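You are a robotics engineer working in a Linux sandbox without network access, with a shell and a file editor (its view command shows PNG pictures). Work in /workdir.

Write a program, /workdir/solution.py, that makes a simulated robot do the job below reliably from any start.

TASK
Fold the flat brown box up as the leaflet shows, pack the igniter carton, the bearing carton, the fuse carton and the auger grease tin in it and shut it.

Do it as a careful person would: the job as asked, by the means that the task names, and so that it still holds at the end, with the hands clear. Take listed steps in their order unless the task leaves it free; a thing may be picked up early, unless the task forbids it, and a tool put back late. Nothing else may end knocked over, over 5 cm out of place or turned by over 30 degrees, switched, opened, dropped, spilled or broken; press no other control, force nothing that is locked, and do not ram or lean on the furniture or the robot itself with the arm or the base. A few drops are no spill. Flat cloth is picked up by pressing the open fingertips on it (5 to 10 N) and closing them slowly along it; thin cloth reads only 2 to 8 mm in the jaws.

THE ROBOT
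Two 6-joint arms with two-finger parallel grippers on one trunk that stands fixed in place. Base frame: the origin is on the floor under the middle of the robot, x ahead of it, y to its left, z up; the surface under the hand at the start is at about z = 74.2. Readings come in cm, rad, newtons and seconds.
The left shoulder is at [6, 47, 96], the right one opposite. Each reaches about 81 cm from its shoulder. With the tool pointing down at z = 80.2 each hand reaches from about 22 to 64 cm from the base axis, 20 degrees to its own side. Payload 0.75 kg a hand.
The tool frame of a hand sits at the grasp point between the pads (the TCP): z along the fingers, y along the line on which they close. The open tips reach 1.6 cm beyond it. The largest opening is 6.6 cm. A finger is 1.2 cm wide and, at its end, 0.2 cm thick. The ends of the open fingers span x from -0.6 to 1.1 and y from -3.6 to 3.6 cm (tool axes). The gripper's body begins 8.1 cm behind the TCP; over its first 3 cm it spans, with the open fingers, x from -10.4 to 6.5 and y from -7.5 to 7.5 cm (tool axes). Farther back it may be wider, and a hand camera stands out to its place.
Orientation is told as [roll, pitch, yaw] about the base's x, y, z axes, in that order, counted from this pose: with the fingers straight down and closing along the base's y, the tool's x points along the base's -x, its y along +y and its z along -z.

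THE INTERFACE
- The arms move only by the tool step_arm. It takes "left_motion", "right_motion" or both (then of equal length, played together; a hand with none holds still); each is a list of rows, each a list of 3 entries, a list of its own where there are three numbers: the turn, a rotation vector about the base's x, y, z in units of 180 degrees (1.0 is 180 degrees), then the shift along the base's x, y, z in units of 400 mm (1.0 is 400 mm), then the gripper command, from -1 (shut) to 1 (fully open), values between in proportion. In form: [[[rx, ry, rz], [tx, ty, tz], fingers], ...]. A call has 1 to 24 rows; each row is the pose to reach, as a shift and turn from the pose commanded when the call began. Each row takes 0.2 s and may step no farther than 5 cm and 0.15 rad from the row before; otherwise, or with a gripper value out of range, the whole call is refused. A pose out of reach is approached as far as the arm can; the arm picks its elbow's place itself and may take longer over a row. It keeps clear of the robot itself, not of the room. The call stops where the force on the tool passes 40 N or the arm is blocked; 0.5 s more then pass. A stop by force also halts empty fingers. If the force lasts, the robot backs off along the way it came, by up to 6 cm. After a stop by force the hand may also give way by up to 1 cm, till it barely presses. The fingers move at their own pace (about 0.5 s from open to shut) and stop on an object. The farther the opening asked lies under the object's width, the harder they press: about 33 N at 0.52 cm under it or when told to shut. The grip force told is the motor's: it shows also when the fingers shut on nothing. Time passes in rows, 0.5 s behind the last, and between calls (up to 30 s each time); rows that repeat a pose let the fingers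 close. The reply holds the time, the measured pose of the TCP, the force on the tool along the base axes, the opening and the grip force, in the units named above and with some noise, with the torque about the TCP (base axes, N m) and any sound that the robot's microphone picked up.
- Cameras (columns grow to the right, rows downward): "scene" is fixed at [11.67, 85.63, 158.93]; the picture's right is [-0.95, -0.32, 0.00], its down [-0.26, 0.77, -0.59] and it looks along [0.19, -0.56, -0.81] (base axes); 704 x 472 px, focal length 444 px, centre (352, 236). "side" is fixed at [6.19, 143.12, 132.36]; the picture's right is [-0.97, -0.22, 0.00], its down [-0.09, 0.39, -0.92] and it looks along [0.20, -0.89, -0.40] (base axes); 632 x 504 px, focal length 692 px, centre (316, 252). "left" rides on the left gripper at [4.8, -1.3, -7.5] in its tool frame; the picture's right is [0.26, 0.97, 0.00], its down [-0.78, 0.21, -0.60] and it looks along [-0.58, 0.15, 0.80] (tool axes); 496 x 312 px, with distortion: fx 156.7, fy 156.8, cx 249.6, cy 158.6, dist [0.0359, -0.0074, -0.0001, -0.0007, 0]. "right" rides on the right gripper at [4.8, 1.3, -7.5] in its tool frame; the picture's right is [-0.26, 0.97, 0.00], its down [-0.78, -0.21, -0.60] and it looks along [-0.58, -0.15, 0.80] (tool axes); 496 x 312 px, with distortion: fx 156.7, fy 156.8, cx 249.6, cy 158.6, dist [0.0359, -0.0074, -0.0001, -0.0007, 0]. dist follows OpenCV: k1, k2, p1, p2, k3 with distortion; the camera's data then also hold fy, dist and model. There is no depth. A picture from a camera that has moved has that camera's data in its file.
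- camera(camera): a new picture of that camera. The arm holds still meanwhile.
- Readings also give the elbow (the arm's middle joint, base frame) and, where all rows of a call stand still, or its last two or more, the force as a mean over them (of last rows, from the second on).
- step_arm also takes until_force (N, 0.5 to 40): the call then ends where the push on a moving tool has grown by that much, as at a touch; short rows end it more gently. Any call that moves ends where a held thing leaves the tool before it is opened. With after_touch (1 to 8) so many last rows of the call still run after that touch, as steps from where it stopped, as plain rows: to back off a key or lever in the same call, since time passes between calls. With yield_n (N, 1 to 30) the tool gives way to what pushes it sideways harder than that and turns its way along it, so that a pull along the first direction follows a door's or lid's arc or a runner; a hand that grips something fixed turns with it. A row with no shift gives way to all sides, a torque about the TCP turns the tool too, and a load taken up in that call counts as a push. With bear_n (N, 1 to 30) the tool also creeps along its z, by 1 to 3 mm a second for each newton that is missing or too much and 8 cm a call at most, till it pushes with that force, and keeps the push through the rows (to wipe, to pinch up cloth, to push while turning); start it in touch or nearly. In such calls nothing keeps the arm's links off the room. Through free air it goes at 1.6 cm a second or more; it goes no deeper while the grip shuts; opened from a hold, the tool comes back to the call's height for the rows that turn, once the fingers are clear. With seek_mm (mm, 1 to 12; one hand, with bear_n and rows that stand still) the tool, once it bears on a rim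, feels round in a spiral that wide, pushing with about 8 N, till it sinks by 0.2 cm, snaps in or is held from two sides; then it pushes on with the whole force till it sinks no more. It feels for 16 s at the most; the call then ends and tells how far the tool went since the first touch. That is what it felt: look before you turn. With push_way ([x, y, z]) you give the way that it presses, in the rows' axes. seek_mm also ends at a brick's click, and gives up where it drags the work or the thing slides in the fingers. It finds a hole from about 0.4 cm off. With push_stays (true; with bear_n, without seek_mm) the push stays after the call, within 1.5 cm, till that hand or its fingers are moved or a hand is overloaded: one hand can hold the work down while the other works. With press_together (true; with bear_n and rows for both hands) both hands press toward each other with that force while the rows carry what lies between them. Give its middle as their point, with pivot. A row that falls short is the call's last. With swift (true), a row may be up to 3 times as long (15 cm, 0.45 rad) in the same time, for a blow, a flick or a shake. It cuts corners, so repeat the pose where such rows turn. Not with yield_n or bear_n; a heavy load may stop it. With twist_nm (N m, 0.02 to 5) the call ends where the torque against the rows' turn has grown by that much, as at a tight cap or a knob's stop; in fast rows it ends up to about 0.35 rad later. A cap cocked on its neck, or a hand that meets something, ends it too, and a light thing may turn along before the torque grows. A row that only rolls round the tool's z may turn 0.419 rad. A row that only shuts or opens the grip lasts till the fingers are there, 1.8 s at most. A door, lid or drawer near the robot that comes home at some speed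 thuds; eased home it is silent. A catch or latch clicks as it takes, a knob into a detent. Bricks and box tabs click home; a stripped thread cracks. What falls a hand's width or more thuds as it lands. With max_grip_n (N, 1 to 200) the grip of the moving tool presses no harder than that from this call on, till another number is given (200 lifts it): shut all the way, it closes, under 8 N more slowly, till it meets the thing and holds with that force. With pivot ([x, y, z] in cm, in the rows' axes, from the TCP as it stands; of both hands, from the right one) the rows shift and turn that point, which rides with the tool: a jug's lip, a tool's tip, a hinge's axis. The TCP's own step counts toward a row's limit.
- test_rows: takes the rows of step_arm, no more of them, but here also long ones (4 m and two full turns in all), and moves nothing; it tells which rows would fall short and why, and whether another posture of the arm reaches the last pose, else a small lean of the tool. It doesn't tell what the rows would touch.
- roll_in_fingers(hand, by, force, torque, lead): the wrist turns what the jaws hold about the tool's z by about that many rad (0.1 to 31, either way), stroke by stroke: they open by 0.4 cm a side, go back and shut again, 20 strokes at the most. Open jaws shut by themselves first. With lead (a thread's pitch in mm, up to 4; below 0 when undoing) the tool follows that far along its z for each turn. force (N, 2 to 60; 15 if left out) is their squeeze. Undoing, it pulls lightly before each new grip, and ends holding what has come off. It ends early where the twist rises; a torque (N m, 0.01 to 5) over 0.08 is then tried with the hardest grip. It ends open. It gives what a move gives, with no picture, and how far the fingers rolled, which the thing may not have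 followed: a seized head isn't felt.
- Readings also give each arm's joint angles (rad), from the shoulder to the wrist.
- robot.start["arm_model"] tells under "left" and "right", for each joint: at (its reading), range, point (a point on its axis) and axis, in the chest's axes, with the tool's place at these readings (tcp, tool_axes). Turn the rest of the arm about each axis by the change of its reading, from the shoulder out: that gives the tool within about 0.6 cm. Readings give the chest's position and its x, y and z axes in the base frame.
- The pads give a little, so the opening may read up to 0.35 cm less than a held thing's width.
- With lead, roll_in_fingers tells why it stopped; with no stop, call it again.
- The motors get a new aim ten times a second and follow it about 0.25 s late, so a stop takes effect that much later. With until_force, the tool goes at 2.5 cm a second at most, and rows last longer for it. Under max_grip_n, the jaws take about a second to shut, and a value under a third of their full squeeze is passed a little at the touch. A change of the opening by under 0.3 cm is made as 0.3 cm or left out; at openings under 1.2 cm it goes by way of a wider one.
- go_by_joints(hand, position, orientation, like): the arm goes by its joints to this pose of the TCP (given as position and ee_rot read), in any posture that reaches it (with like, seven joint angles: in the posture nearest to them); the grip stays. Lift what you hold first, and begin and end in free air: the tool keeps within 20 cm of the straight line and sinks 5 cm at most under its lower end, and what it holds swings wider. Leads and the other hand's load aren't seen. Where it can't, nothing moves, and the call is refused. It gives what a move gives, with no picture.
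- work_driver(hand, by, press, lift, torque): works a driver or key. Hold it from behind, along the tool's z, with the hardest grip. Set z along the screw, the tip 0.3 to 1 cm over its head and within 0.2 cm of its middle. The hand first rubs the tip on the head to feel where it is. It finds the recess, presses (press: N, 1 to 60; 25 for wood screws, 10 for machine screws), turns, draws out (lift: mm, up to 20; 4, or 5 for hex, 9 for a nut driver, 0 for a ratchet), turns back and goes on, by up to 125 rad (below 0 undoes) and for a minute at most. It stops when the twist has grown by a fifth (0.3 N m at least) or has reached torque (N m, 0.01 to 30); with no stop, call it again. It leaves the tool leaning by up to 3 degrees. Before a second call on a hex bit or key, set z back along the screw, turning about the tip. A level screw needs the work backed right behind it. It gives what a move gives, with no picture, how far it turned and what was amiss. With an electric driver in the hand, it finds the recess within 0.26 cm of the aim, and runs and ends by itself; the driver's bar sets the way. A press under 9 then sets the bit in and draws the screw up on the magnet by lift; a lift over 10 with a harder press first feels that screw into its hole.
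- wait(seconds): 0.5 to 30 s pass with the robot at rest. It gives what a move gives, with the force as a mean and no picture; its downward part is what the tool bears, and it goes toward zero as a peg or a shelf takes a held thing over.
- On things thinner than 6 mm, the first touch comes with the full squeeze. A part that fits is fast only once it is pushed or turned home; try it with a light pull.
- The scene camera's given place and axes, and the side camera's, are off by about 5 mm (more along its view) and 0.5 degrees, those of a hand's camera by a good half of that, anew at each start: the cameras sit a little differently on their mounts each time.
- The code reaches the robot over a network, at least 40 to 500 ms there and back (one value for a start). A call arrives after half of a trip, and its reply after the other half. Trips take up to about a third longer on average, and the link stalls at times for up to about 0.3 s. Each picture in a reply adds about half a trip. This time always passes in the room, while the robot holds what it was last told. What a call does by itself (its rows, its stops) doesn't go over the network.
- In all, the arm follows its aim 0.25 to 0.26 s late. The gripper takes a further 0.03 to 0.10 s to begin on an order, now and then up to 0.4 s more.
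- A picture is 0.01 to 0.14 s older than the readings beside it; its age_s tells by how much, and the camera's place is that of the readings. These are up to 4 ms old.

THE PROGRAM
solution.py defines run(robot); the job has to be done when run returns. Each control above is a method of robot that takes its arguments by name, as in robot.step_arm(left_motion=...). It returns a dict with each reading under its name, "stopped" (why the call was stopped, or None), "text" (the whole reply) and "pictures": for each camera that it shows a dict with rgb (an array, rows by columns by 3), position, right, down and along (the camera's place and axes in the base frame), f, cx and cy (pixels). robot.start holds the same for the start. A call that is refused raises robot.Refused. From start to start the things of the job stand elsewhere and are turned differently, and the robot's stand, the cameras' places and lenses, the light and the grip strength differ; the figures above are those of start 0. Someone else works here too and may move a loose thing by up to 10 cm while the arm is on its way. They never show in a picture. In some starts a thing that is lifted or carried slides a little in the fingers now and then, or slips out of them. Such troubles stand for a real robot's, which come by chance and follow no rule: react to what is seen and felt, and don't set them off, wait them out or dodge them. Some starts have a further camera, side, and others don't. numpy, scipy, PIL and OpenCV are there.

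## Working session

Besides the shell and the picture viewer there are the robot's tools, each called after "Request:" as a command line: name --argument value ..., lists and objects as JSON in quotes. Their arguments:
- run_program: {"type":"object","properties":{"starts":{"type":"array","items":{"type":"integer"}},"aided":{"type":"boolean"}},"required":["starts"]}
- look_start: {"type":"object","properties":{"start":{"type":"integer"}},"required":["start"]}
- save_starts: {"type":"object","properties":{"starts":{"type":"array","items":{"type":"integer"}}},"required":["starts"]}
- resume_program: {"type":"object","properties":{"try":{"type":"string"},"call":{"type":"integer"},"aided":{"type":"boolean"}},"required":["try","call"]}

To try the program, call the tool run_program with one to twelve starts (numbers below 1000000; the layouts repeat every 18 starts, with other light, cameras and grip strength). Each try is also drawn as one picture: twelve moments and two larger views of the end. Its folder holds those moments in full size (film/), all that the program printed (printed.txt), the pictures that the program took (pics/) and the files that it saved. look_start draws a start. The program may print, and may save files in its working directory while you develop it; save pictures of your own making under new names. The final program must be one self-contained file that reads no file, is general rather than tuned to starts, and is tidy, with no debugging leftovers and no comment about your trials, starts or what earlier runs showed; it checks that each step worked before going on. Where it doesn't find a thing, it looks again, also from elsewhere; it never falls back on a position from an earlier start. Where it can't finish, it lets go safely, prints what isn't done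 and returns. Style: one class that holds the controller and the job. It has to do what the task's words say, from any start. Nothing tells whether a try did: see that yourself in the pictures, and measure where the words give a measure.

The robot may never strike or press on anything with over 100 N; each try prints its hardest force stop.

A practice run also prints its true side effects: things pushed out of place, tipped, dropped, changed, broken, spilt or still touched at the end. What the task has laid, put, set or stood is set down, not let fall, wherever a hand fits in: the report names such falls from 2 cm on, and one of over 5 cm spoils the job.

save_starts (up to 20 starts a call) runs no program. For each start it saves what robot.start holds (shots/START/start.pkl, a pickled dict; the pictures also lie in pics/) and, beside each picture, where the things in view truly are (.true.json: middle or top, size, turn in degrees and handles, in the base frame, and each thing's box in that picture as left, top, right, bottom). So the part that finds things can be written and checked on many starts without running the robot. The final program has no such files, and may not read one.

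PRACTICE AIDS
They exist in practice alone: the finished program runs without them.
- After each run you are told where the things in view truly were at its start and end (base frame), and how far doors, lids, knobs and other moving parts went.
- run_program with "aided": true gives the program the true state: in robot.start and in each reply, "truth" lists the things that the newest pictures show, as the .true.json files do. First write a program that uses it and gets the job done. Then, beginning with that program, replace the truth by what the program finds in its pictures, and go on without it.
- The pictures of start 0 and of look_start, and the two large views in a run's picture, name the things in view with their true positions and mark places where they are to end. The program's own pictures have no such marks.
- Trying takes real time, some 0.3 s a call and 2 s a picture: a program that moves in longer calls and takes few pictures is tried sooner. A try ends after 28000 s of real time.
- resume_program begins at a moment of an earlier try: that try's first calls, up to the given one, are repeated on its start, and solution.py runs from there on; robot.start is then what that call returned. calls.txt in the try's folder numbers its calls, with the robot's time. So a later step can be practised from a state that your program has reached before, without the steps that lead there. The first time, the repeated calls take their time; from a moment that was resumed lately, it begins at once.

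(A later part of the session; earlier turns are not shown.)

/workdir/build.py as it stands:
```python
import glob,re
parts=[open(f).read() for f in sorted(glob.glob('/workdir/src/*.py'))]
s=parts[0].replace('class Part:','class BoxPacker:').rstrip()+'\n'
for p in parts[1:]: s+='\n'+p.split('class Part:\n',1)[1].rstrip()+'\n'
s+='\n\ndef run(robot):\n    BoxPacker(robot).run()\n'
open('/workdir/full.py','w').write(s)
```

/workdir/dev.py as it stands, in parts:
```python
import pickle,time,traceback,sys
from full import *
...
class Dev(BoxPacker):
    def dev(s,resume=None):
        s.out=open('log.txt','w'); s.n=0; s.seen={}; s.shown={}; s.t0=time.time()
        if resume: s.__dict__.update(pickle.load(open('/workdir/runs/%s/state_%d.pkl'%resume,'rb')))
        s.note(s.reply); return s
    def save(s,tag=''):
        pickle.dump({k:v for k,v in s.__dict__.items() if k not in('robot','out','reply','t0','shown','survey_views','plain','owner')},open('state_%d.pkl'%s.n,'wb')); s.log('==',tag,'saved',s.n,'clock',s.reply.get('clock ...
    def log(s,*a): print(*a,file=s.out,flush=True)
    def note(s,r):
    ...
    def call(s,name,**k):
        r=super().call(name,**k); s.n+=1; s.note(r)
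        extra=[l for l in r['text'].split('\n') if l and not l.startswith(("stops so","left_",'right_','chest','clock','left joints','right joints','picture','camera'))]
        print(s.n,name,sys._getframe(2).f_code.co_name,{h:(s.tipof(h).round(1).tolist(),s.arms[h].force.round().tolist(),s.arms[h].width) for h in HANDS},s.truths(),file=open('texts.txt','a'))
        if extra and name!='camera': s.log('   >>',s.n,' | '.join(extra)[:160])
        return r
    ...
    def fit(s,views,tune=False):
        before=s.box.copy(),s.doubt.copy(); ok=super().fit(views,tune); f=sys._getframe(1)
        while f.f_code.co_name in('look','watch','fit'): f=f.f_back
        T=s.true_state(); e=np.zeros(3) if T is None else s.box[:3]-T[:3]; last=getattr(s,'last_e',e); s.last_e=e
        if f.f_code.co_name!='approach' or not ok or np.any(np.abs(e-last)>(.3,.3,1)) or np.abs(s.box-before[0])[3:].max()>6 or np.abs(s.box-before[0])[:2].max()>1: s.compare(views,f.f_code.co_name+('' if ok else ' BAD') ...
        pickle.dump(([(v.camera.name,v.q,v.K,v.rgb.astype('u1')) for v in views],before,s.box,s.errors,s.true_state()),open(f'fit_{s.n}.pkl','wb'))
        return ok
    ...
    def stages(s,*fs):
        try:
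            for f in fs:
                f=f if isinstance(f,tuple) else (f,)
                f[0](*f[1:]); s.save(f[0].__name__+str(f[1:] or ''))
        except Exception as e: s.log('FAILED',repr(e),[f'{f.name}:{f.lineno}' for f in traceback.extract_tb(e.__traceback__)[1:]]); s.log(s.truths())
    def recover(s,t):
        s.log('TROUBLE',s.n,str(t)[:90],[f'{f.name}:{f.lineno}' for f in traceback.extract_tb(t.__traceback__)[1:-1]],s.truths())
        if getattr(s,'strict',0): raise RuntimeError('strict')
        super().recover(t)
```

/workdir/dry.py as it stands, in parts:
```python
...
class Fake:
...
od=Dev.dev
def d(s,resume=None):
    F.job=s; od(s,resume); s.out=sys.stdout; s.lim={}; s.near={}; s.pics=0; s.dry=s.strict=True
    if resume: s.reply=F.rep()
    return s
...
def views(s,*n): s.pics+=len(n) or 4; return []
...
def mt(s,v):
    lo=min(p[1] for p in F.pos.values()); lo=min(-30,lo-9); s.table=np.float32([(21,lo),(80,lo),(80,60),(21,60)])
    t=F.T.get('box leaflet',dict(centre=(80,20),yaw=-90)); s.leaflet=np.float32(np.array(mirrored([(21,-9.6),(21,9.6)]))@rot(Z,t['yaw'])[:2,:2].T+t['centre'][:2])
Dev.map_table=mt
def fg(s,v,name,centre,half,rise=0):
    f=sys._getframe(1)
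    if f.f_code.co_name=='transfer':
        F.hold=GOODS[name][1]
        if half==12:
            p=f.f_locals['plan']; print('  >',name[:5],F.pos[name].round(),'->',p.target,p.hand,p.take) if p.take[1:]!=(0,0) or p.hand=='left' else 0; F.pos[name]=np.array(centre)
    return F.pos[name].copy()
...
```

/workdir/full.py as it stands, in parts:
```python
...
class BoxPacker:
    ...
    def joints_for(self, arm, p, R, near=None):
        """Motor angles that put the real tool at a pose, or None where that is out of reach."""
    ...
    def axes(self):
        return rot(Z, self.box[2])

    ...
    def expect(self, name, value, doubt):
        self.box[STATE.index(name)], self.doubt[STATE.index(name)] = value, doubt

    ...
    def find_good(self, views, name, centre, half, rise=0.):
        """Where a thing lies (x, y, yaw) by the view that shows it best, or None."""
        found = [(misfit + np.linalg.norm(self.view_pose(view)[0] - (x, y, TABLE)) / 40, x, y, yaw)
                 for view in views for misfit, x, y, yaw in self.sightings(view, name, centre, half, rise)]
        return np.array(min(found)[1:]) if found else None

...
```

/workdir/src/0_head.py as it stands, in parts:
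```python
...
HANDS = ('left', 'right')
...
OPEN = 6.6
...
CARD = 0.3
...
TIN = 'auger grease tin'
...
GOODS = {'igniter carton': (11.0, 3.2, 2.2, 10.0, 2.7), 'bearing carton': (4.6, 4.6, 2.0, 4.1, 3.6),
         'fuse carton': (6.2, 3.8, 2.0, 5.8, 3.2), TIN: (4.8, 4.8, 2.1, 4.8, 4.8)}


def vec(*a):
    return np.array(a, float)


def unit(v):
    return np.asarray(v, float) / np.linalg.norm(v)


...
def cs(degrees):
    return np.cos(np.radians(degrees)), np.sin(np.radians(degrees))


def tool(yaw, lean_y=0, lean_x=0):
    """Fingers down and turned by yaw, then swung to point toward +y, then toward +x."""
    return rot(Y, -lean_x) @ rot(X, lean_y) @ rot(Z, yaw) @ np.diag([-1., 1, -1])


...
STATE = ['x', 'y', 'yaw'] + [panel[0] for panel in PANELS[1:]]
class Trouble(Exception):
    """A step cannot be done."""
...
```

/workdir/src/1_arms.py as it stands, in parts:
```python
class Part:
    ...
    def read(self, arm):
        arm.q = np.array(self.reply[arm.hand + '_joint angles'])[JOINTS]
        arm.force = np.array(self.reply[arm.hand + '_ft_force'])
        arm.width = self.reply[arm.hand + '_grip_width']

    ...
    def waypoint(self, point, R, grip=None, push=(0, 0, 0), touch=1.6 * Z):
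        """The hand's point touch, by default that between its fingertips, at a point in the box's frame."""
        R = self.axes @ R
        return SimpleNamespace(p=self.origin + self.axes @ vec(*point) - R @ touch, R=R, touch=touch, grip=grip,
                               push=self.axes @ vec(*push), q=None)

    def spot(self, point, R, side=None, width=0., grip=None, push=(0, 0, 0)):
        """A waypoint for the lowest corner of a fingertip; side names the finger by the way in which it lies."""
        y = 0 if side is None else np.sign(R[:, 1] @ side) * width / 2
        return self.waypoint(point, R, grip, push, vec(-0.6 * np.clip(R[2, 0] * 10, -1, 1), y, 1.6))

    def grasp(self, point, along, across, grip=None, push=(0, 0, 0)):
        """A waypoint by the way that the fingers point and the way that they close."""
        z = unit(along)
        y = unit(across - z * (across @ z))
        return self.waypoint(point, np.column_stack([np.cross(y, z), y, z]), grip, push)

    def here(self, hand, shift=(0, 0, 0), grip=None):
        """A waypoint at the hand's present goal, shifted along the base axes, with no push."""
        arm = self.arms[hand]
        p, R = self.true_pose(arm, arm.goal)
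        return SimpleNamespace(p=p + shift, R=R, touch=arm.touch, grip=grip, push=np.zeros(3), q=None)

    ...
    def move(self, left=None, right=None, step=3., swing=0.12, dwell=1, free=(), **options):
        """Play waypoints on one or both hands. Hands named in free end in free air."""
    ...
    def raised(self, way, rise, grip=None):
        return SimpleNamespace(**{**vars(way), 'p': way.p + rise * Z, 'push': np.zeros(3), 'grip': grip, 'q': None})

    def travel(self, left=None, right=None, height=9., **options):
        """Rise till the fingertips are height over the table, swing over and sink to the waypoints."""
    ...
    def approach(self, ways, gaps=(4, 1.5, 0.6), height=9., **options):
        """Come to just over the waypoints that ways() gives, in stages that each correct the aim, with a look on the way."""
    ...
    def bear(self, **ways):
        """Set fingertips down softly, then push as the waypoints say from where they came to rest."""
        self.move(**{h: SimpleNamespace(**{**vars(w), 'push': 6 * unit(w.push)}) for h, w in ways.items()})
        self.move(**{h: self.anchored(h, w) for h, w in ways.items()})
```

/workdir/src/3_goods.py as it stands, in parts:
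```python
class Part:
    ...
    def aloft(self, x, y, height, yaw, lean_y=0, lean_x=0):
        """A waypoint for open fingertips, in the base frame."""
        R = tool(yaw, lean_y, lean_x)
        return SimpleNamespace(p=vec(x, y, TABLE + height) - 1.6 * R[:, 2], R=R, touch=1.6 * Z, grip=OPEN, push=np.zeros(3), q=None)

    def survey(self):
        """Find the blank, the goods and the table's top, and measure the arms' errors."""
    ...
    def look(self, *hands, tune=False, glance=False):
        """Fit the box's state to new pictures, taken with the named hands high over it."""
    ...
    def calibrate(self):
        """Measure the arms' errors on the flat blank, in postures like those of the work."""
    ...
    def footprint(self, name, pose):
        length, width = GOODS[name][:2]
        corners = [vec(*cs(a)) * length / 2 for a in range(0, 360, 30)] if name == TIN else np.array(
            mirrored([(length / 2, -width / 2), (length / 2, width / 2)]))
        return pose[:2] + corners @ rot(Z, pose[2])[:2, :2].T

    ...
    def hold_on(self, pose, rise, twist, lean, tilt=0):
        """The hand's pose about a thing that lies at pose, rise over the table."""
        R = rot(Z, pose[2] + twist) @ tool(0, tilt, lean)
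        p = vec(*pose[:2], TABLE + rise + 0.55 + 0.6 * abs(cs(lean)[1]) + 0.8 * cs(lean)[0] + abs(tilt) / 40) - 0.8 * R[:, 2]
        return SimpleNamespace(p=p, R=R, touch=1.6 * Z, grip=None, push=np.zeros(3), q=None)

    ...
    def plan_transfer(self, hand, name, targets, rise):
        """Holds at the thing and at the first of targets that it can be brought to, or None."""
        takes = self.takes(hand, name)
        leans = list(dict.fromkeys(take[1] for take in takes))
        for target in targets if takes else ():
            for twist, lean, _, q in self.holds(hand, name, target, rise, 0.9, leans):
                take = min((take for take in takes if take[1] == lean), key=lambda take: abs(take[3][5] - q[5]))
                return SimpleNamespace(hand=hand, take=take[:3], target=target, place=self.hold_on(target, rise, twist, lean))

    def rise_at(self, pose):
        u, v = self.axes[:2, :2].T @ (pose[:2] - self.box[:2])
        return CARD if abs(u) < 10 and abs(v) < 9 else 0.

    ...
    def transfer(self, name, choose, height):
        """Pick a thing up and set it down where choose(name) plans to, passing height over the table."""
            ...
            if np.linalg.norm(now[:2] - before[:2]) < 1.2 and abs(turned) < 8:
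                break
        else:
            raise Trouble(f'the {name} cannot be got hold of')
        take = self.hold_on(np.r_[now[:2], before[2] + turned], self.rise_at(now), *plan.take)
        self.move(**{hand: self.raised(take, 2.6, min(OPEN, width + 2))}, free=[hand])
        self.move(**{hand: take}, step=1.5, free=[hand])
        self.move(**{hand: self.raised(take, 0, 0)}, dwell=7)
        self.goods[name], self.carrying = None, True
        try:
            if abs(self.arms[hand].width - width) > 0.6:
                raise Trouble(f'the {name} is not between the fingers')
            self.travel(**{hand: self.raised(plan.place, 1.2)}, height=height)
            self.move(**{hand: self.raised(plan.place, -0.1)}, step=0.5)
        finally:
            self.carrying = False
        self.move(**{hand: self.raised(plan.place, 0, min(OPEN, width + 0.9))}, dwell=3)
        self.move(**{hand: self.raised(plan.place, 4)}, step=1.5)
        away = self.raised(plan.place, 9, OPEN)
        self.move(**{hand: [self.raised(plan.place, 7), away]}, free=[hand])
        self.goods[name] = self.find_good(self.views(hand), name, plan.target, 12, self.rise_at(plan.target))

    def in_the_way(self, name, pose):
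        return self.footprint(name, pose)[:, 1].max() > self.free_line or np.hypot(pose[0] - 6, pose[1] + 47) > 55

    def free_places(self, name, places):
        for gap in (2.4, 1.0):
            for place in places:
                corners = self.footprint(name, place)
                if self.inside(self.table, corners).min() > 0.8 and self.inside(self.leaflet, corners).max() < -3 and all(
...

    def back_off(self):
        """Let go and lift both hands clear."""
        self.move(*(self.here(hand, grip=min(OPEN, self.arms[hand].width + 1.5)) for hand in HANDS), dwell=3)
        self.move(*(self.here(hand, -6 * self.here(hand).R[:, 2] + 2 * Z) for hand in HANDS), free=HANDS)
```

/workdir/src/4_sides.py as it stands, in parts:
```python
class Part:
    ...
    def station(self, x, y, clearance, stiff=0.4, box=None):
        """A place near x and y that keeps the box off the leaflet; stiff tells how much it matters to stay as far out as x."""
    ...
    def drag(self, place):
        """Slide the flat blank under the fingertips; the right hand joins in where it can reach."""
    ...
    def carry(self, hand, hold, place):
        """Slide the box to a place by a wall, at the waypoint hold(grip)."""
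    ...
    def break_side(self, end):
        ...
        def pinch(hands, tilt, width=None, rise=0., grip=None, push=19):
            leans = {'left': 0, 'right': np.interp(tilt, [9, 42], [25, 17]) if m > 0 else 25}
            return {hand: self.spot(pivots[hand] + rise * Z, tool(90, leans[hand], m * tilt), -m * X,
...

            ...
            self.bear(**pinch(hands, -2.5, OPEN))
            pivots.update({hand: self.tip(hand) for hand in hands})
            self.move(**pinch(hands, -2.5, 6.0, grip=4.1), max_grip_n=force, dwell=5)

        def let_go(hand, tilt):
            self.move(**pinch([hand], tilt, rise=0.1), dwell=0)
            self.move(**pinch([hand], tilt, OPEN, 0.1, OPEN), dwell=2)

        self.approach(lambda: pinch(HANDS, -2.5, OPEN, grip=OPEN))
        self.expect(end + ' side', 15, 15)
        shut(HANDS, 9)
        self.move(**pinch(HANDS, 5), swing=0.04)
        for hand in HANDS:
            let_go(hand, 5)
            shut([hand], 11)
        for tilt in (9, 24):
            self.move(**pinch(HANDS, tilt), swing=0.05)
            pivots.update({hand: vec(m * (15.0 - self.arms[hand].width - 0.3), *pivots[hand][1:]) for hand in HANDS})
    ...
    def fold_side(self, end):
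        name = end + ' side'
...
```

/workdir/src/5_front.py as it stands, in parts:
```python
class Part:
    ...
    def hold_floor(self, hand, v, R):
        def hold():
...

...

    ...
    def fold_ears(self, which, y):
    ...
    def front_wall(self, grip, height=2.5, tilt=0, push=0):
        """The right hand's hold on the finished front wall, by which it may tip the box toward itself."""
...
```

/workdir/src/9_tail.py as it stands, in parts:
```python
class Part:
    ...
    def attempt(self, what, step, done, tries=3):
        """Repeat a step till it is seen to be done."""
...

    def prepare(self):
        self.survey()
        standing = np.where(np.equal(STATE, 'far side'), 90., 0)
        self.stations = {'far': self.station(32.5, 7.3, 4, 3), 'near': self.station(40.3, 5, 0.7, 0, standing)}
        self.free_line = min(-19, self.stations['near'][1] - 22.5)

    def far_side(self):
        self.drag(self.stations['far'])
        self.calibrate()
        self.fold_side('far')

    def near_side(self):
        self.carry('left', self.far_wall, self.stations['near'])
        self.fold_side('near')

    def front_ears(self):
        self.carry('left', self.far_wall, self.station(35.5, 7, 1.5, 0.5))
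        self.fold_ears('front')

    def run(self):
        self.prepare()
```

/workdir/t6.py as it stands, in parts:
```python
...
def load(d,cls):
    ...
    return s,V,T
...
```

```bash
cd /workdir && cat > src/6_lid.py <<'E'
class Part:
    # ---------------------------------------------------------------- the back wall and the lid
    def lid_frame(self, back=None, lid=None):
        """The middle of the lid's hinge, the way along the lid and the way out of its inner face."""
        if back is None:
            back, lid = self.angle('back'), self.angle('lid')
        return vec(0, 9.15, CARD / 2) + 4.94 * vec(0, *cs(back)), vec(0, *cs(back + lid)), vec(0, *cs(back + lid + 90))

    def raise_lid(self):
        """Tip the box by its front wall, get a finger under the lid's end and swing lid and back wall up."""
        def finger(back, lid, gap=0, drop=2.5):
            hinge, along, _ = self.lid_frame(back, lid)
            lean = np.interp(back + lid, [10, 60, 120], [35, 25, 15])
            c, s = cs(lean + 3)
            return self.spot(hinge + 21.3 * along + vec(0, gap - drop * s, -drop * c), tool(0, -lean), Y, OPEN, OPEN)

        start = max(4, self.angle('back') + 0.8 * self.angle('lid'))
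        if start < 10:
            self.approach(lambda: {'right': self.front_wall(3, 1), 'left': finger(4, 4, 5)}, gaps=(5.5, 2, 0), height=7, max_grip_n=200)
            self.move(right=self.front_wall(0, 1), dwell=3)
            self.move(right=[self.front_wall(0, 1, tilt, 6) for tilt in (10, 16)], dwell=3)
            self.move(left=finger(4, 4), step=1)
            self.move(right=self.front_wall(0, 1, 0, 6))
            self.move(right=self.front_wall(3, 1), dwell=2)
            self.move(right=self.front_wall(3, 7))
            for name in ('back', 'lid', 'flap'):
                self.expect(name, 3, 5)
        else:
            self.approach(lambda: {'left': finger(start, 0, 4)}, gaps=(4, 0), height=22)
        self.hold_floor('right', -2, tool(0, 25))
        self.move(left=[finger(angle / 1.64, angle / 2.05) for angle in np.linspace(start, 107, 12)], step=2, dwell=8)
        self.move(left=[finger(*angles) for angles in ((85, 15), (70, 12), (55, 10), (42, 8))]
                  + [finger(42, 8, 2), finger(42, 8, 2, -4)], step=2)
        self.move(right=self.here('right', 7 * Z), free=['right'])
        for name, angle, doubt in (('back', 35, 12), ('lid', 8, 10), ('flap', 0, 5)):
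            self.expect(name, angle, doubt)
        self.look(*HANDS)

    def bend_wing(self, end):
        """Take a wing loosely between the jaws and turn it over its crease."""
        m, name = 1 if end == 'far' else -1, end + ' wing'

        def jaws(angle, grip=None, back=0):
            (hinge, along, inward), (c, s) = self.lid_frame(), cs(angle)
            across = m * c * X + s * inward
            pointing = -cs(22)[0] * along - cs(22)[1] * across
            return self.grasp(hinge + m * 9.67 * X + 13 * along + 1.9 * across - back * pointing, pointing, m * s * X - c * inward, grip)

        start = self.angle(name)
        self.approach(lambda: {'left': jaws(start, OPEN, 6)}, gaps=(0,), height=22)
        self.expect(name, 40, 30)
        self.move(left=jaws(start, OPEN), free=['left'])
        self.move(left=jaws(start, 0.45), dwell=3)
        self.move(left=[jaws(angle) for angle in np.linspace(start, 118, 9)[1:]], dwell=6)
        self.move(left=[jaws(angle) for angle in np.linspace(118, 65, 6)[1:]])
        self.move(left=jaws(65, 3), dwell=2)
        self.move(left=jaws(65, 3, 10), free=['left'])
        self.expect(name, 58, 15)
        self.watch_lid()

    def press_wing(self, end):
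        """Push a wing over with one finger and squeeze it flat on the lid, so that it springs back square."""
        m, name = 1 if end == 'far' else -1, end + ' wing'

        def jaws(out, height, width, roll=0, back=0):
            (hinge, along, inward), (c, s) = self.lid_frame(), cs(roll)
            closing = c * inward + m * s * X
            point = hinge + (13.3 + back) * along + m * (9.67 + out + 1.15 * c) * X + (height - 1.15 * s) * inward
            return self.grasp(point - width / 2 * closing, -along, -closing, width)

        path = [(-0.9, 2.8, 4.6, 0), (-1.1, 2.9, 4.4, 28), (-2.3, 2.1, 2.5, 12), (-3, 1, 1.15, 0), (-3.1, 0.15, 0, 0)]
        self.approach(lambda: {'left': jaws(3, 2.55, 4.6, 0, 9)}, gaps=(0,), height=22)
        self.expect(name, 75, 25)
        self.move(left=jaws(3, 2.55, 4.6), free=['left'])
        for place in path:
            self.move(left=jaws(*place), step=0.5, dwell=1 if place[2] else 8)
        self.move(left=[jaws(*place) for place in path[-2::-1]] + [jaws(1.5, 2.8, 4.6)], step=1)
        self.move(left=jaws(1.5, 2.8, 4.6, 0, 9), free=['left'])
        self.expect(name, 92, 15)
        self.watch_lid()

    def bend_flap(self):
        """Pinch the lid's flap and turn it over its crease, with the lid giving way a little."""
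        def jaws(angle, grip=None, back=0):
            share = np.interp(angle, [50, 113], [1, 0.6])
            (hinge, along, inward), (c, s) = self.lid_frame(share * self.angle('back'), share * self.angle('lid')), cs(angle)
            across = c * along + s * inward
            return self.grasp(hinge + 17.31 * along + (1.7 + back) * across, -across, s * along - c * inward, grip)

        start = self.angle('flap')
        self.approach(lambda: {'left': jaws(start, OPEN, 6)}, gaps=(0,), height=24)
        self.expect('flap', 40, 30)
        self.move(left=jaws(start, OPEN), free=['left'])
        self.move(left=jaws(start, 0), dwell=3)
        self.move(left=[jaws(angle) for angle in np.linspace(start, 113, 10)[1:]], dwell=6)
        self.move(left=[jaws(angle) for angle in np.linspace(113, 65, 6)[1:]])
        self.move(left=jaws(65, 3), dwell=2)
        self.move(left=jaws(65, 3, 6), free=['left'])
        self.expect('flap', 56, 15)
        self.watch_lid()

    def watch_lid(self):
        for name in ('back', 'lid'):
            self.expect(name, self.angle(name), 6)
        self.travel(left=self.aloft(self.box[0], self.box[1] + 36, 27, 0, -30), height=24)
        self.look()

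    def fold_lid(self):
        self.attempt('raising the back wall', self.raise_lid, lambda: self.angle('back') > 22)
        self.carry('right', self.front_wall, self.station(35, -4, 1.5, 2))
        for end in ('far', 'near'):
            self.attempt(f'bending the {end} wing', lambda: self.bend_wing(end), lambda: self.angle(end + ' wing') > 45)
            self.attempt(f'creasing the {end} wing', lambda: self.press_wing(end), lambda: self.angle(end + ' wing') > 87, 4)
        self.attempt('bending the flap', self.bend_flap, lambda: self.angle('flap') > 42)

    # ---------------------------------------------------------------- shutting
    def shut_lid(self):
        """The left hand swings the lid over and then backs the box up; the right tucks the flap in and presses the lid home."""
        def rim(push=0, v=-8.55, height=5.25):
            return self.spot((0, v, height), tool(0, 42), grip=0, push=-push * Z)

        def pusher(back, lid, gap=0, push=0, shift=0):
            hinge, along, inward = self.lid_frame(back, lid)
            point = hinge + np.interp(back + lid, [90, 140], [14, 8]) * along - (0.6 + gap) * inward + shift * Y
            return self.waypoint(point, tool(-90, -np.interp(back + lid, [45, 120], [55, 50])), 0, push * inward)

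        def backing(gap, height):
            return self.waypoint((0, 9.9 + gap, height), tool(-90, -30), OPEN)

        def corner(lid, flap, slack=0, back=0, push=0):
            (hinge, along, inward), (c, s) = self.lid_frame(90, lid), cs(flap)
            on_lid = hinge + 14.71 * along - 0.15 * inward
            on_flap = hinge + 17.31 * along + 2.85 * (c * along + s * inward) + 0.15 * (s * along - c * inward)
            closing = unit(on_lid - on_flap)
            on_flap, pointing = on_flap - slack * closing, np.cross(closing, X)
            return self.grasp((on_lid + on_flap) / 2 - back * pointing, pointing, closing, np.linalg.norm(on_lid - on_flap), push * inward)

        back, lid = self.angle('back'), self.angle('lid')
        self.approach(lambda: {'right': rim(), 'left': pusher(back, lid, 1, shift=8)}, gaps=(2, 0.5), height=22, max_grip_n=200)
        self.bear(right=rim(15))
        for name, angle, doubt in (('back', 60, 25), ('lid', 30, 25)):
            self.expect(name, angle, doubt)
        path = [(back, lid)] + [p for p in ((35, 10), (50, 12), (70, 12), (88, 14), (90, 25), (90, 32), (90, 42), (90, 52)) if sum(p) > back + lid]
        self.move(left=[pusher(*angles) for angles in path], step=2)
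        self.move(right=[rim(), rim(0, -14.5, 8), rim(0, -17.5, 12)], free=['right'])
        self.move(left=[pusher(90, angle, push=2) for angle in (60, 66)], step=1)
        for name, angle, doubt in (('back', 88, 4), ('lid', 66, 8)):
            self.expect(name, angle, doubt)
        self.look()
        self.move(right=[corner(66, 55, 1.5, 7), corner(66, 55, 1.5, 3)], free=['right'])
        self.move(right=corner(70, 55, 1.3), step=1)
        self.move(left=[pusher(90, 66, 2), backing(2.5, 8), backing(1.5, 3)], free=['left'])
        self.move(left=backing(-0.1, 3), step=0.5)
        self.move(right=[corner(70, flap) for flap in (55, 70, 85, 97, 110)], step=0.6)
        self.move(right=corner(79, 110), step=0.5)
        self.move(right=[corner(79.5, 85), corner(80, 55, 1), corner(86, 55, 1.3)], step=0.6)
        self.move(right=corner(92, 55, 1.3, push=8), step=0.5, dwell=4)
        self.move(self.here('left', vec(0, 4, 8)), self.here('right', vec(0, -2, 8)), step=1, free=HANDS)
        for name, angle, doubt in (('back', 85, 12), ('lid', 85, 20), ('flap', 85, 15)):
            self.expect(name, angle, doubt)
        self.call('wait', seconds=5)
        self.look(*HANDS)

    def is_shut(self):
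        return self.angle('back') > 80 and self.angle('back') + self.angle('lid') > 174
E
python3 - <<'E'
def sub(f,a,b):
    s=open(f).read(); assert s.count(a)==1,(f,a,s.count(a)); open(f,'w').write(s.replace(a,b))
f='/workdir/src/3_goods.py'
sub(f,"target=target, place=self.hold_on(target, rise, twist, lean))","slot=self.in_box(target), place=(rise, twist, lean))")
sub(f,'''    def rise_at(self, pose):
        u, v = self.axes[:2, :2].T @ (pose[:2] - self.box[:2])
''','''    def in_box(self, pose):
        return np.r_[self.axes[:2, :2].T @ (pose[:2] - self.box[:2]), pose[2] - self.box[2]]

    def in_room(self, slot):
        return self.box[:3] + np.r_[self.axes[:2, :2] @ slot[:2], slot[2]]

    def rise_at(self, pose):
        u, v, _ = self.in_box(pose)
''')
s=open(f).read()
a=s.index("        self.goods[name], self.carrying = None, True"); b=s.index("    def in_the_way(")
s=s[:a]+'''        self.goods[name], self.carrying = None, True

        def place(rise=0., grip=None):
            return self.raised(self.hold_on(self.in_room(plan.slot), *plan.place), rise, grip)

        try:
            if abs(self.arms[hand].width - width) > 0.6:
                raise Trouble(f'the {name} is not between the fingers')
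            if plan.place[0]:
                self.approach(lambda: {hand: place()}, gaps=(5.6, 1.2), height=height)
            else:
                self.travel(**{hand: place(1.2)}, height=height)
            self.move(**{hand: place(-0.1)}, step=0.5)
        finally:
            self.carrying = False
        self.move(**{hand: place(0, min(OPEN, width + 0.9))}, dwell=3)
        self.move(**{hand: place(4)}, step=1.5)
        self.move(**{hand: [place(7), place(9, OPEN)]}, free=[hand])
        self.goods[name] = self.find_good(self.views(hand), name, self.in_room(plan.slot), 12, plan.place[0])

'''+s[b:]
a=s.index("    def back_off(")
s=s[:a]+'''    def is_packed(self, name):
        pose = self.goods[name]
        return pose is not None and np.all(np.abs(self.footprint(name, self.in_box(pose))) < (10.1, 9.1))

    def plan_packing(self, name):
        slots = [SLOTS[name] + vec(du, dv, 0) for du in (0, -0.5, 0.5, -1, 1) for dv in (0, -0.5, 0.5)]
        for hand in ('right', 'left'):
            plan = self.plan_transfer(hand, name, map(self.in_room, slots), CARD)
            if plan is not None:
                return plan
        raise Trouble(f'there is no way to put the {name} in')

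    def pack(self):
        for name in GOODS:
            self.attempt(f'packing the {name}', lambda: self.transfer(name, self.plan_packing, 6.8), lambda: self.is_packed(name), 4)

'''+s[a:]
open(f,'w').write(s)
sub('/workdir/src/0_head.py',"\n\ndef vec(","""
# Where each goes in the box.
SLOTS = {'igniter carton': (-2.7, 4.6, 0), 'bearing carton': (5.9, 3.7, 0), 'fuse carton': (-3.5, -3, 0), TIN: (4, -3, 0)}


def vec(""".replace("\n# Where","\n# Where",1))
s=open('/workdir/src/0_head.py').read().replace("4.8, 4.8)}\n\n# Where","4.8, 4.8)}\n# Where"); open('/workdir/src/0_head.py','w').write(s)
f='/workdir/src/9_tail.py'
s=open(f).read()
a=s.index("    def prepare(")
s=s[:a]+'''    def prepare(self):
        self.survey()
        standing = np.where(np.equal(STATE, 'far side'), 90., 0)
        self.stations = {'far': self.station(32.5, 7.3, 4), 'near': self.station(39.7, 5, 0.5, 8, standing)}
        self.free_line = min(-19, self.stations['near'][1] - 22.5)

    def far_side(self):
        self.drag(self.stations['far'])
        self.calibrate()
        self.fold_side('far')

    def near_side(self):
        self.fold_side('near')

    def front_ears(self):
        self.fold_ears('front', 7)

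    def back_ears(self):
        self.fold_ears('back', 1)

    def shut(self):
        self.attempt('shutting the lid', self.shut_lid, self.is_shut, 4)

    def run(self):
        self.prepare()
'''
open(f,'w').write(s)
f='/workdir/src/4_sides.py'
sub(f,"        self.approach(lambda: pinch(HANDS, -2.5, OPEN, grip=OPEN))\n","        if m < 0:\n            self.carry('left', self.far_wall, self.stations['near'])\n        self.approach(lambda: pinch(HANDS, -2.5, OPEN, grip=OPEN))\n")
E
sed -n 14,26p src/0_head.py
python3 - <<'E'
s=open('/workdir/dev.py').read()
s=s.replace("import pickle,time,traceback,sys","import pickle,time,traceback,sys,glob,json")
s=s.replace("""        if resume: s.__dict__""","""        s.done=[]
        if resume=='auto':
            resume=None; sig=np.r_[s.arms['left'].q,s.arms['right'].q]; best=.012
            for f in sorted(glob.glob('/workdir/runs/*/sig_*.json'))[::-1][:600]:
                d=np.abs(np.array(json.load(open(f)))-sig).max()
                if d<best-.0005: best=d; resume=(f.split('/')[-2],int(f.split('_')[-1][:-5]))
            s.log('resume',resume,best)
        if resume: s.__dict__""")
s=s.replace("""    def save(s,tag=''):
""","""    def save(s,tag=''):
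        json.dump(np.r_[s.arms['left'].q,s.arms['right'].q].tolist(),open('sig_%d.json'%s.n,'w'))
""")
s=s.replace("""                f[0](*f[1:]); s.save(f[0].__name__+str(f[1:] or ''))""","""                if f[0].__name__ in s.done: continue
                f[0](*f[1:]); s.done.append(f[0].__name__); s.save(f[0].__name__+str(f[1:] or ''))""")
s=s.replace("while f.f_code.co_name in('look','watch','fit')","while f.f_code.co_name in('look','watch','fit','watch_lid')")
s=s.replace("""    def recover(s,t):""","""    def everything(s,last='shut'):
        L=[s.prepare,s.clear_the_table,s.far_side,s.near_side,s.front_ears,s.fold_front,s.back_ears,s.lid_up,s.wings,s.pack,s.shut]
        s.stages(*L[:[f.__name__ for f in L].index(last)+1])
    def recover(s,t):""")
open('/workdir/dev.py','w').write(s)
f='/workdir/src/6_lid.py'
s=open(f).read()
s=s.replace("    def fold_lid(self):","    def lid_up(self):").replace("""self.station(35, -4, 1.5, 2))
""","""self.station(35, -4, 1.5, 2))

    def wings(self):
""")
open(f,'w').write(s)
s=open('/workdir/dry.py').read()
s=s.replace("F.job=s; od(s,resume)","resume=None if resume=='auto' else resume; F.job=s; od(s,resume)")
s=s.replace("print('  >',name[:5],F.pos[name].round(),'->',p.target,p.hand,p.take) if p.take[1:]!=(0,0) or p.hand=='left' else 0","print('  >',name[:5],F.pos[name].round(),'->',s.in_box(centre) if rise else centre,p.hand,p.take) if p.take[1:]!=(0,0) or p.hand=='left' else 0")
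s=s.replace("Dev.map_table=mt","Dev.map_table=mt\nob=BoxPacker.shut_lid\ndef sl(s): ob(s); s.expect('lid',92,1)\nDev.shut_lid=sl\norf=BoxPacker.roll_front\ndef rf(s): orf(s); s.expect('front',90,1); s.expect('inner',99,1)\nDev.roll_front=rf")
open('/workdir/dry.py','w').write(s)
E
cat > solution.py <<'E'
import sys; sys.path.insert(0,'/workdir')
from dev import *
def run(robot):
    Dev(robot).dev('auto').everything()
E
python3 build.py; python3 dry.py 4 14 | cut -c1-220
```

```text
CARD = 0.3
GOODS_GRIP = 9
FIRM = 10.5
TIN = 'auger grease tin'
# Length, width and height of each thing to pack, and the length and width of its label or lid.
GOODS = {'igniter carton': (11.0, 3.2, 2.2, 10.0, 2.7), 'bearing carton': (4.6, 4.6, 2.0, 4.1, 3.6),
         'fuse carton': (6.2, 3.8, 2.0, 5.8, 3.2), TIN: (4.8, 4.8, 2.1, 4.8, 4.8)}
# Where each goes in the box.
SLOTS = {'igniter carton': (-2.7, 4.6, 0), 'bearing carton': (5.9, 3.7, 0), 'fuse carton': (-3.5, -3, 0), TIN: (4, -3, 0)}


def vec(*a):
    return np.array(a, float)
START 4
== prepare calls 4 pics 8 clock 16 l j2<29 j3>52 j5>56 j4<16 j6<86 r j2<16 j3>84 j5>45 j4<20 j6<69
  > auger [ 53. -12. -42.] -> [ 27. -29.   0.] right (120, 12, 0)
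== clear_the_table calls 22 pics 12 clock 47 r j2<55 j3>58 j5>27 j4<26 j6<113
== far_side calls 77 pics 43 clock 170 l j2<49 j3>66 j5>26 j4<80 j6<165 r j2<59 j3>50 j5>21 j4<82 j6<146 hands 1.4 break_side
== near_side calls 124 pics 64 clock 260 l j2<43 j3>79 j5>18 j4<61 j6<153 r j2<53 j3>75 j5>20 j4<51 j6<63 hands 2.1 break_side lstand 0.8 shut rstand 0.4 break_side
== front_ears calls 150 pics 88 clock 324 l j2<43 j3>80 j5>22 j4<62 j6<120 r j2<57 j3>55 j5>19 j4<44 j6<74 hands 3.2 bend_ear rstand 0.5 bend_ear
== fold_front calls 180 pics 105 clock 377 l j2<46 j3>73 j5>26 j4<61 j6<116 r j2<52 j3>61 j5>29 j4<59 j6<57 hands 2.3 lift_front
== back_ears calls 206 pics 129 clock 436 r j2<49 j3>64 j5>32 j4<29 j6<56 l j2<47 j3>77 j5>17 j4<62 j6<102 lstand 0.7 bend_ear
== lid_up calls 231 pics 146 clock 482 l j2<35 j3>55 j5>39 j4<62 j6<54 r j2<43 j3>82 j5>32 j4<29 j6<52
TROUBLE 253 the left hand cannot reach [22.9 19.4 87.5] ['<lambda>:1275', 'bend_wing:1215', 'move:263'] 
FAILED RuntimeError('strict') ['wings:1275', 'attempt:1339', 'recover:76']

START 14
== prepare calls 4 pics 8 clock 15 l j2<16 j3>82 j5>56 j4<16 j6<86 r j2<16 j3>84 j5>45 j4<20 j6<69
== clear_the_table calls 31 pics 14 clock 62 r j2<48 j3>68 j5>31 j4<20 j6<69
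== far_side calls 86 pics 45 clock 186 l j2<49 j3>66 j5>26 j4<79 j6<165 r j2<56 j3>56 j5>22 j4<82 j6<146 hands 0.6 break_side lleaf 1.1 break_side rleaf 1.4 break_side
== near_side calls 133 pics 66 clock 276 l j2<45 j3>76 j5>18 j4<62 j6<160 r j2<53 j3>73 j5>22 j4<46 j6<78 lleaf -0.2 carry hands 2.2 break_side lstand 0.8 shut
== front_ears calls 159 pics 90 clock 340 l j2<45 j3>77 j5>22 j4<62 j6<131 r j2<57 j3>55 j5>19 j4<44 j6<74 lleaf 0.2 carry hands 3.2 bend_ear rstand 0.5 bend_ear
== fold_front calls 189 pics 107 clock 393 l j2<46 j3>72 j5>26 j4<61 j6<116 r j2<52 j3>61 j5>29 j4<59 j6<56 lleaf 1.0 lift_front hands 2.3 lift_front
== back_ears calls 215 pics 131 clock 453 r j2<49 j3>64 j5>32 j4<29 j6<56 l j2<47 j3>76 j5>17 j4<62 j6<102 lleaf 1.2 bend_ear lstand 0.7 bend_ear
== lid_up calls 240 pics 148 clock 499 l j2<35 j3>54 j5>40 j4<62 j6<54 r j2<43 j3>82 j5>32 j4<29 j6<52
TROUBLE 262 the left hand cannot reach [22.9 19.4 87.5] ['<lambda>:1275', 'bend_wing:1215', 'move:263'] 
FAILED RuntimeError('strict') ['wings:1275', 'attempt:1339', 'recover:76']
```

```bash
cd /workdir && cat > t9.py <<'E'
import glob,json,numpy as np,pickle
from full import *
np.set_printoptions(precision=0,suppress=True,linewidth=200)
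class R: pass
r=R(); r.start=pickle.load(open('shots/4/start.pkl','rb')); s=BoxPacker(r); arm=s.arms['left']
def jaws(m,angle,back=0,beta=22):
    (hinge, along, inward), (c, si) = s.lid_frame(), cs(angle)
    across = m * c * X + si * inward
    pointing = -cs(beta)[0] * along - cs(beta)[1] * across
    return s.grasp(hinge + m * 9.67 * X + 13 * along + 1.9 * across - back * pointing, pointing, m * si * X - c * inward)
for x,y in((35,-4),(37,-4),(35,-7)):
  for b,l in((28,4),(35,8),(42,12)):
    s.box[:3]=x,y,0; s.expect('back',b,1); s.expect('lid',l,1)
    for m in(1,-1):
        q=None; o=[]
        for a,bk in [(0,6)]+[(a,0) for a in np.linspace(0,118,13)]+[(90,0),(65,0),(65,5),(65,10)]:
            w=jaws(m,a,bk); q=s.joints_for(arm,w.p,w.R,q)
            if q is None: o.append(f'fail@{a:.0f},{bk}'); break
            o.append(np.degrees(q))
        Q=np.array([v for v in o if not isinstance(v,str)])
        print(x,y,b+l,m,Q.min(0) if len(Q) else '',Q.max(0) if len(Q) else '',[v for v in o if isinstance(v,str)])
print(np.degrees(arm.limits).T)
E
python3 t9.py; grep -h "wing\|rel\|pinch" runs/05[0-3]*/log.txt | head -20 | cut -c1-200
```

```text
35 -4 32 1 [   5.   19.   76.   40.   35. -138.] [ 23.  46. 115.  61.  90. -24.] []
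35 -4 32 -1 [  31.  -30.  135.   45.   18. -102.] [ 49.  12. 175. 162.  58.  96.] []
35 -4 43 1 [  11.   17.   72.   28.   36. -105.] [ 30.  42. 107.  50.  89.  -9.] []
35 -4 43 -1 [  54.  -28.  156.  141.    9. -103.] [ 57.  -6. 164. 173.  24. -75.] ['fail@20,0']
35 -4 54 1 [ 17.  19.  59.   9.  47. -83.] [37. 41. 96. 40. 92.  6.] []
35 -4 54 -1 [ 65. -26. 150. -23.  17.  93.] [ 65. -26. 150. -23.  17.  93.] ['fail@0,0']
37 -4 32 1 [   5.   21.   69.   40.   36. -136.] [ 22.  49. 111.  58.  92. -21.] []
37 -4 32 -1 [  28.  -26.  132.   47.   20. -101.] [ 44.  12. 172. 155.  56.  97.] []
37 -4 43 1 [  10.   20.   64.   27.   38. -106.] [ 29.  45. 103.  49.  92.  -7.] []
37 -4 43 -1 [ 47. -24. 151. 125.   9. -97.] [ 53.  -4. 162. 159.  24. -64.] ['fail@30,0']
37 -4 54 1 [ 16.  22.  51.   9.  49. -84.] [36. 45. 91. 40. 96.  8.] []
37 -4 54 -1 [ 60. -24. 148. -11.  15.  76.] [ 60. -24. 148. -11.  15.  76.] ['fail@0,0']
35 -7 32 1 [   9.   20.   75.   41.   33. -134.] [ 27.  47. 112.  60.  88. -22.] []
35 -7 32 -1 [  36.  -26.  132.   43.   15. -102.] [ 55.  13. 171. 169.  54. 100.] []
35 -7 43 1 [  14.   19.   69.   26.   36. -100.] [ 34.  43. 103.  51.  88.  -6.] []
35 -7 43 -1   ['fail@0,6']
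35 -7 54 1 [ 20.  23.  53.   7.  49. -78.] [40. 43. 91. 41. 93. 10.] []
35 -7 54 -1 [ 50. -20. 109. -76.   8. 105.] [ 69.  11. 145.  22.  57. 153.] []
[[-175. -104.    2. -175. -105. -175.]
 [ 175.   70.  178.  175.  126.  175.]]
#234 rel l tip=[12.1 29.2 18.5] e=[-0.2  0.  -0.1] F=[-0. -1. -2.] w=3.04 BW=30 LBE=87 RLW=61
#237 pinch l tip=[-11.5  23.4  11.1] e=[0.  0.1 0. ] F=[-7.  9.  8.] w=0.22 LLW=-1 L=11
#243 rel l tip=[-12.1  27.4  20.4] e=[-0.1  0.3 -0.5] F=[ 1. -0. -3.] w=3.0 BW=34 LLW=61 L=-8 LF=-2 box=36.3,0,74.3/0/0
#257 rel l tip=[-12.1  32.8  13.7] e=[ 0.2  0.2 -0.3] F=[-1.  0. -3.] w=3.01 BW=34 LLW=86 LF=-1
#260 pinch l tip=[ 0.2 31.3  8.8] e=[ 0.1 -0.  -0.2] F=[4. 0. 0.] w=0.2 LBE=86 L=-7 LF=-2
#267 rel l tip=[-0.3 31.3 14.8] e=[-0.3  0.2 -0.5] F=[-0. -0. -3.] w=3.0 BW=23 LF=55
#281 rel l tip=[-0.3 40.  11. ] e=[-0.3  0.  -0.2] F=[-1. -1. -2.] w=2.97 BW=24 L=-7 LF=96
#234 rel l tip=[12.1 29.4 18. ] e=[-0.2 -0.2 -0.1] F=[-1.  0. -3.] w=4.24 BW=36 LBE=87 RLW=82
#237 pinch l tip=[-11.4  24.   10.2] e=[ 0.2 -0.   0.1] F=[ 1. -2.  2.] w=0.39 L=4
#243 rel l tip=[-12.1  29.   19.3] e=[-0.   0.1 -0.3] F=[-0. -2. -4.] w=2.97 BW=35 LLW=56 L=-1 LF=-2 RBE=85 box=36.1,0.2,74.3/-1/0
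#257 rel l tip=[-12.2  31.4  15.9] e=[ 0.1  0.  -0. ] F=[ 0.  0. -3.] w=4.2 BW=35 LBE=87 LLW=84
#260 pinch l tip=[ 0.  30.7 10.7] e=[0.  0.1 0. ] F=[2. 5. 3.] w=0.18 BW=29 L=-3 LF=-2
#267 rel l tip=[-0.2 29.8 16.2] e=[-0.2 -0.1 -0.6] F=[ 0. -0. -2.] w=3.0 BW=23 LF=55
#281 rel l tip=[ 0.1 39.2 12.8] e=[ 0.1 -0.  -0.1] F=[-1. -1. -3.] w=4.14 BW=30 L=0
#241 rel l tip=[12.5 29.6 19.1] e=[0.2 0.  1. ] F=[ 0.  0. -2.] w=4.7 BW=36 LBE=87 RLW=92
#248 pinch l tip=[-11.3  23.2  11.5] e=[ 0.2 -0.   0.2] F=[-3.  2.  2.] w=0.41 L=7
#255 rel l tip=[-11.9  26.7  21.2] e=[ 0.1 -0.4  0.1] F=[ 0. -1. -4.] w=3.02 BW=35 LLW=56 L=8 LF=-2 RBE=85 box=35.6,0.1,74.3/0/0
#277 rel l tip=[-12.1  28.5  18.5] e=[ 0.3 -0.6 -0.2] F=[-1. -0. -2.] w=4.7 BW=35 LLW=97 RBE=85
#284 pinch l tip=[-0.  27.5 15.3] e=[-0.  -0.  -0.1] F=[-1. -2. -0.] w=0.18 BW=34 L=8 LF=-1
#291 rel l tip=[ 0.  25.2 20.2] e=[ 0.  -0.4 -0.4] F=[ 0.  0. -2.] w=3.0 BW=28 LBE=87 L=9 LF=55
```

```bash
cd /workdir && nproc; cat > t9.py <<'E'
import sys; sys.argv=sys.argv[:1]
src=open('/workdir/dry.py').read().split("import solution")[0]
exec(src)
import io,contextlib
from multiprocessing import Pool
def ev(a):
    global F
    x,y,yaw=a; res={}
    for b,l in((28,2),(35,8),(42,12)):
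      for name,fn in(('fW',lambda s:(s.bend_wing('far'),s.press_wing('far'))),('nW',lambda s:(s.bend_wing('near'),s.press_wing('near'))),('flap',lambda s:s.bend_flap()),('shut',lambda s:s.shut_lid())):
        F=Fake(14); s=Dev(F).dev(); s.map_table=lambda v:0; F.pos={'a':(0,-20)}; mt(s,0)
        s.box[:3]=x,y,yaw; s.expect('back',b,1); s.expect('lid',l,1)
        s.travel(s.aloft(35,30,27,0,-30),s.aloft(34,-15,22,0,20)); s.lim.clear(); s.near.clear()
        r=res.setdefault(name,[-99,0,99,0,0,9,0])
        try: fn(s)
        except Trouble as t: r[6]+=1
        for h,v in s.lim.items(): r[:5]=max(r[0],v[0]),max(r[1],s.j3),min(r[2],v[2]),max(r[3],v[3]),max(r[4],v[4])
        r[5]=min([r[5]]+[v[0] for k,v in s.near.items() if 'leaf' in k or 'stand' in k])
    return f'{x} {y} {yaw}: '+' | '.join(f'{k} j2<{r[0]:.0f} j3<{r[1]:.0f} j5>{r[2]:.0f} j4<{r[3]:.0f} j6<{r[4]:.0f}'+(f' c{r[5]:.1f}' if r[5]<9 else '')+' FAIL'*r[6] for k,r in res.items())
af0=Dev.aim_for
def af2(s,arm,q,*a):
    s.j3=max(getattr(s,'j3',0) if s.lim else 0,np.degrees(q[2])); return af0(s,arm,q,*a)
Dev.aim_for=af2
with Pool(8) as p:
    for o in p.imap(ev,[(x,y,yaw) for x in(33,36,39) for y in(-6,0) for yaw in(0,-10,-20)]): print(o)
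E
time python3 t9.py
```

```text
2
33 -6 0: fW j2<45 j3<119 j5>32 j4<84 j6<144 c-5.0 | nW j2<16 j3<176 j5>10 j4<172 j6<154 c-5.5 FAIL | flap j2<44 j3<138 j5>42 j4<83 j6<62 | shut j2<34 j3<138 j5>26 j4<91 j6<152
33 -6 -10: fW j2<61 j3<117 j5>43 j4<72 j6<140 c-4.8 FAIL | nW j2<21 j3<165 j5>8 j4<132 j6<140 c0.4 | flap j2<46 j3<119 j5>52 j4<69 j6<52 | shut j2<37 j3<144 j5>19 j4<110 j6<142
33 -6 -20: fW j2<-99 j3<0 j5>99 j4<0 j6<0 FAIL FAIL FAIL | nW j2<29 j3<148 j5>22 j4<103 j6<128 | flap j2<49 j3<117 j5>62 j4<61 j6<42 c-0.8 | shut j2<42 j3<152 j5>11 j4<136 j6<134 c0.9
33 0 0: fW j2<44 j3<124 j5>36 j4<77 j6<151 c-3.4 | nW j2<-10 j3<171 j5>11 j4<164 j6<100 FAIL FAIL FAIL | flap j2<36 j3<138 j5>46 j4<72 j6<62 | shut j2<29 j3<138 j5>26 j4<91 j6<153
33 0 -10: fW j2<59 j3<118 j5>45 j4<67 j6<147 c-4.2 | nW j2<20 j3<165 j5>14 j4<113 j6<133 c0.4 | flap j2<38 j3<120 j5>54 j4<63 j6<53 | shut j2<32 j3<138 j5>17 j4<111 j6<145
33 0 -20: fW j2<-99 j3<0 j5>99 j4<0 j6<0 FAIL FAIL FAIL | nW j2<28 j3<149 j5>28 j4<89 j6<121 | flap j2<40 j3<118 j5>61 j4<56 j6<46 | shut j2<38 j3<144 j5>9 j4<141 j6<137
36 -6 0: fW j2<50 j3<113 j5>35 j4<81 j6<140 c-4.8 | nW j2<18 j3<172 j5>15 j4<162 j6<102 c-2.4 FAIL FAIL | flap j2<47 j3<132 j5>45 j4<80 j6<59 | shut j2<37 j3<132 j5>30 j4<85 j6<148
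36 -6 -10: fW j2<-99 j3<0 j5>99 j4<0 j6<0 FAIL FAIL FAIL | nW j2<24 j3<159 j5>11 j4<125 j6<138 | flap j2<50 j3<113 j5>55 j4<68 j6<49 | shut j2<41 j3<138 j5>22 j4<102 j6<138
36 -6 -20: fW j2<-99 j3<0 j5>99 j4<0 j6<0 FAIL FAIL FAIL | nW j2<32 j3<141 j5>25 j4<99 j6<127 | flap j2<52 j3<113 j5>66 j4<60 j6<38 c-3.5 | shut j2<45 j3<147 j5>13 j4<126 j6<130 c-1.1
36 0 0: fW j2<48 j3<117 j5>38 j4<75 j6<148 c-3.4 | nW j2<17 j3<176 j5>7 j4<147 j6<120 c-2.3 FAIL | flap j2<39 j3<132 j5>48 j4<71 j6<59 | shut j2<32 j3<132 j5>29 j4<84 j6<149
36 0 -10: fW j2<-99 j3<0 j5>99 j4<0 j6<0 FAIL FAIL FAIL | nW j2<23 j3<159 j5>17 j4<108 j6<130 | flap j2<41 j3<113 j5>57 j4<62 j6<49 | shut j2<35 j3<133 j5>21 j4<102 j6<141
36 0 -20: fW j2<-99 j3<0 j5>99 j4<0 j6<0 FAIL FAIL FAIL | nW j2<31 j3<143 j5>30 j4<87 j6<120 | flap j2<43 j3<113 j5>64 j4<56 j6<42 c0.4 | shut j2<42 j3<140 j5>12 j4<129 j6<134 c0.5
39 -6 0: fW j2<55 j3<113 j5>37 j4<78 j6<136 c-5.5 | nW j2<20 j3<167 j5>12 j4<157 j6<99 c0.6 FAIL FAIL | flap j2<51 j3<125 j5>47 j4<78 j6<56 | shut j2<40 j3<125 j5>33 j4<81 j6<144
39 -6 -10: fW j2<-99 j3<0 j5>99 j4<0 j6<0 FAIL FAIL FAIL | nW j2<27 j3<153 j5>15 j4<119 j6<136 | flap j2<54 j3<113 j5>58 j4<66 j6<45 c-0.1 | shut j2<44 j3<132 j5>24 j4<95 j6<135
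39 -6 -20: fW j2<-99 j3<0 j5>99 j4<0 j6<0 FAIL FAIL FAIL | nW j2<35 j3<135 j5>28 j4<95 j6<126 c0.8 | flap j2<57 j3<113 j5>69 j4<59 j6<34 c-2.1 | shut j2<49 j3<142 j5>16 j4<117 j6<126 c-3.5
39 0 0: fW j2<54 j3<113 j5>41 j4<73 j6<144 c-3.0 | nW j2<19 j3<170 j5>11 j4<136 j6<119 c0.8 FAIL | flap j2<42 j3<125 j5>50 j4<70 j6<55 | shut j2<35 j3<125 j5>33 j4<78 j6<146
39 0 -10: fW j2<-99 j3<0 j5>99 j4<0 j6<0 FAIL FAIL FAIL | nW j2<26 j3<153 j5>20 j4<105 j6<129 | flap j2<44 j3<113 j5>59 j4<61 j6<46 | shut j2<38 j3<127 j5>24 j4<94 j6<137
39 0 -20: fW j2<-99 j3<0 j5>99 j4<0 j6<0 FAIL FAIL FAIL | nW j2<34 j3<137 j5>32 j4<85 j6<118 c1.3 | flap j2<47 j3<113 j5>67 j4<55 j6<38 c-0.9 | shut j2<47 j3<135 j5>15 j4<117 j6<130 c-1.7
real	0m20.051s
user	0m38.716s
sys	0m0.851s
```

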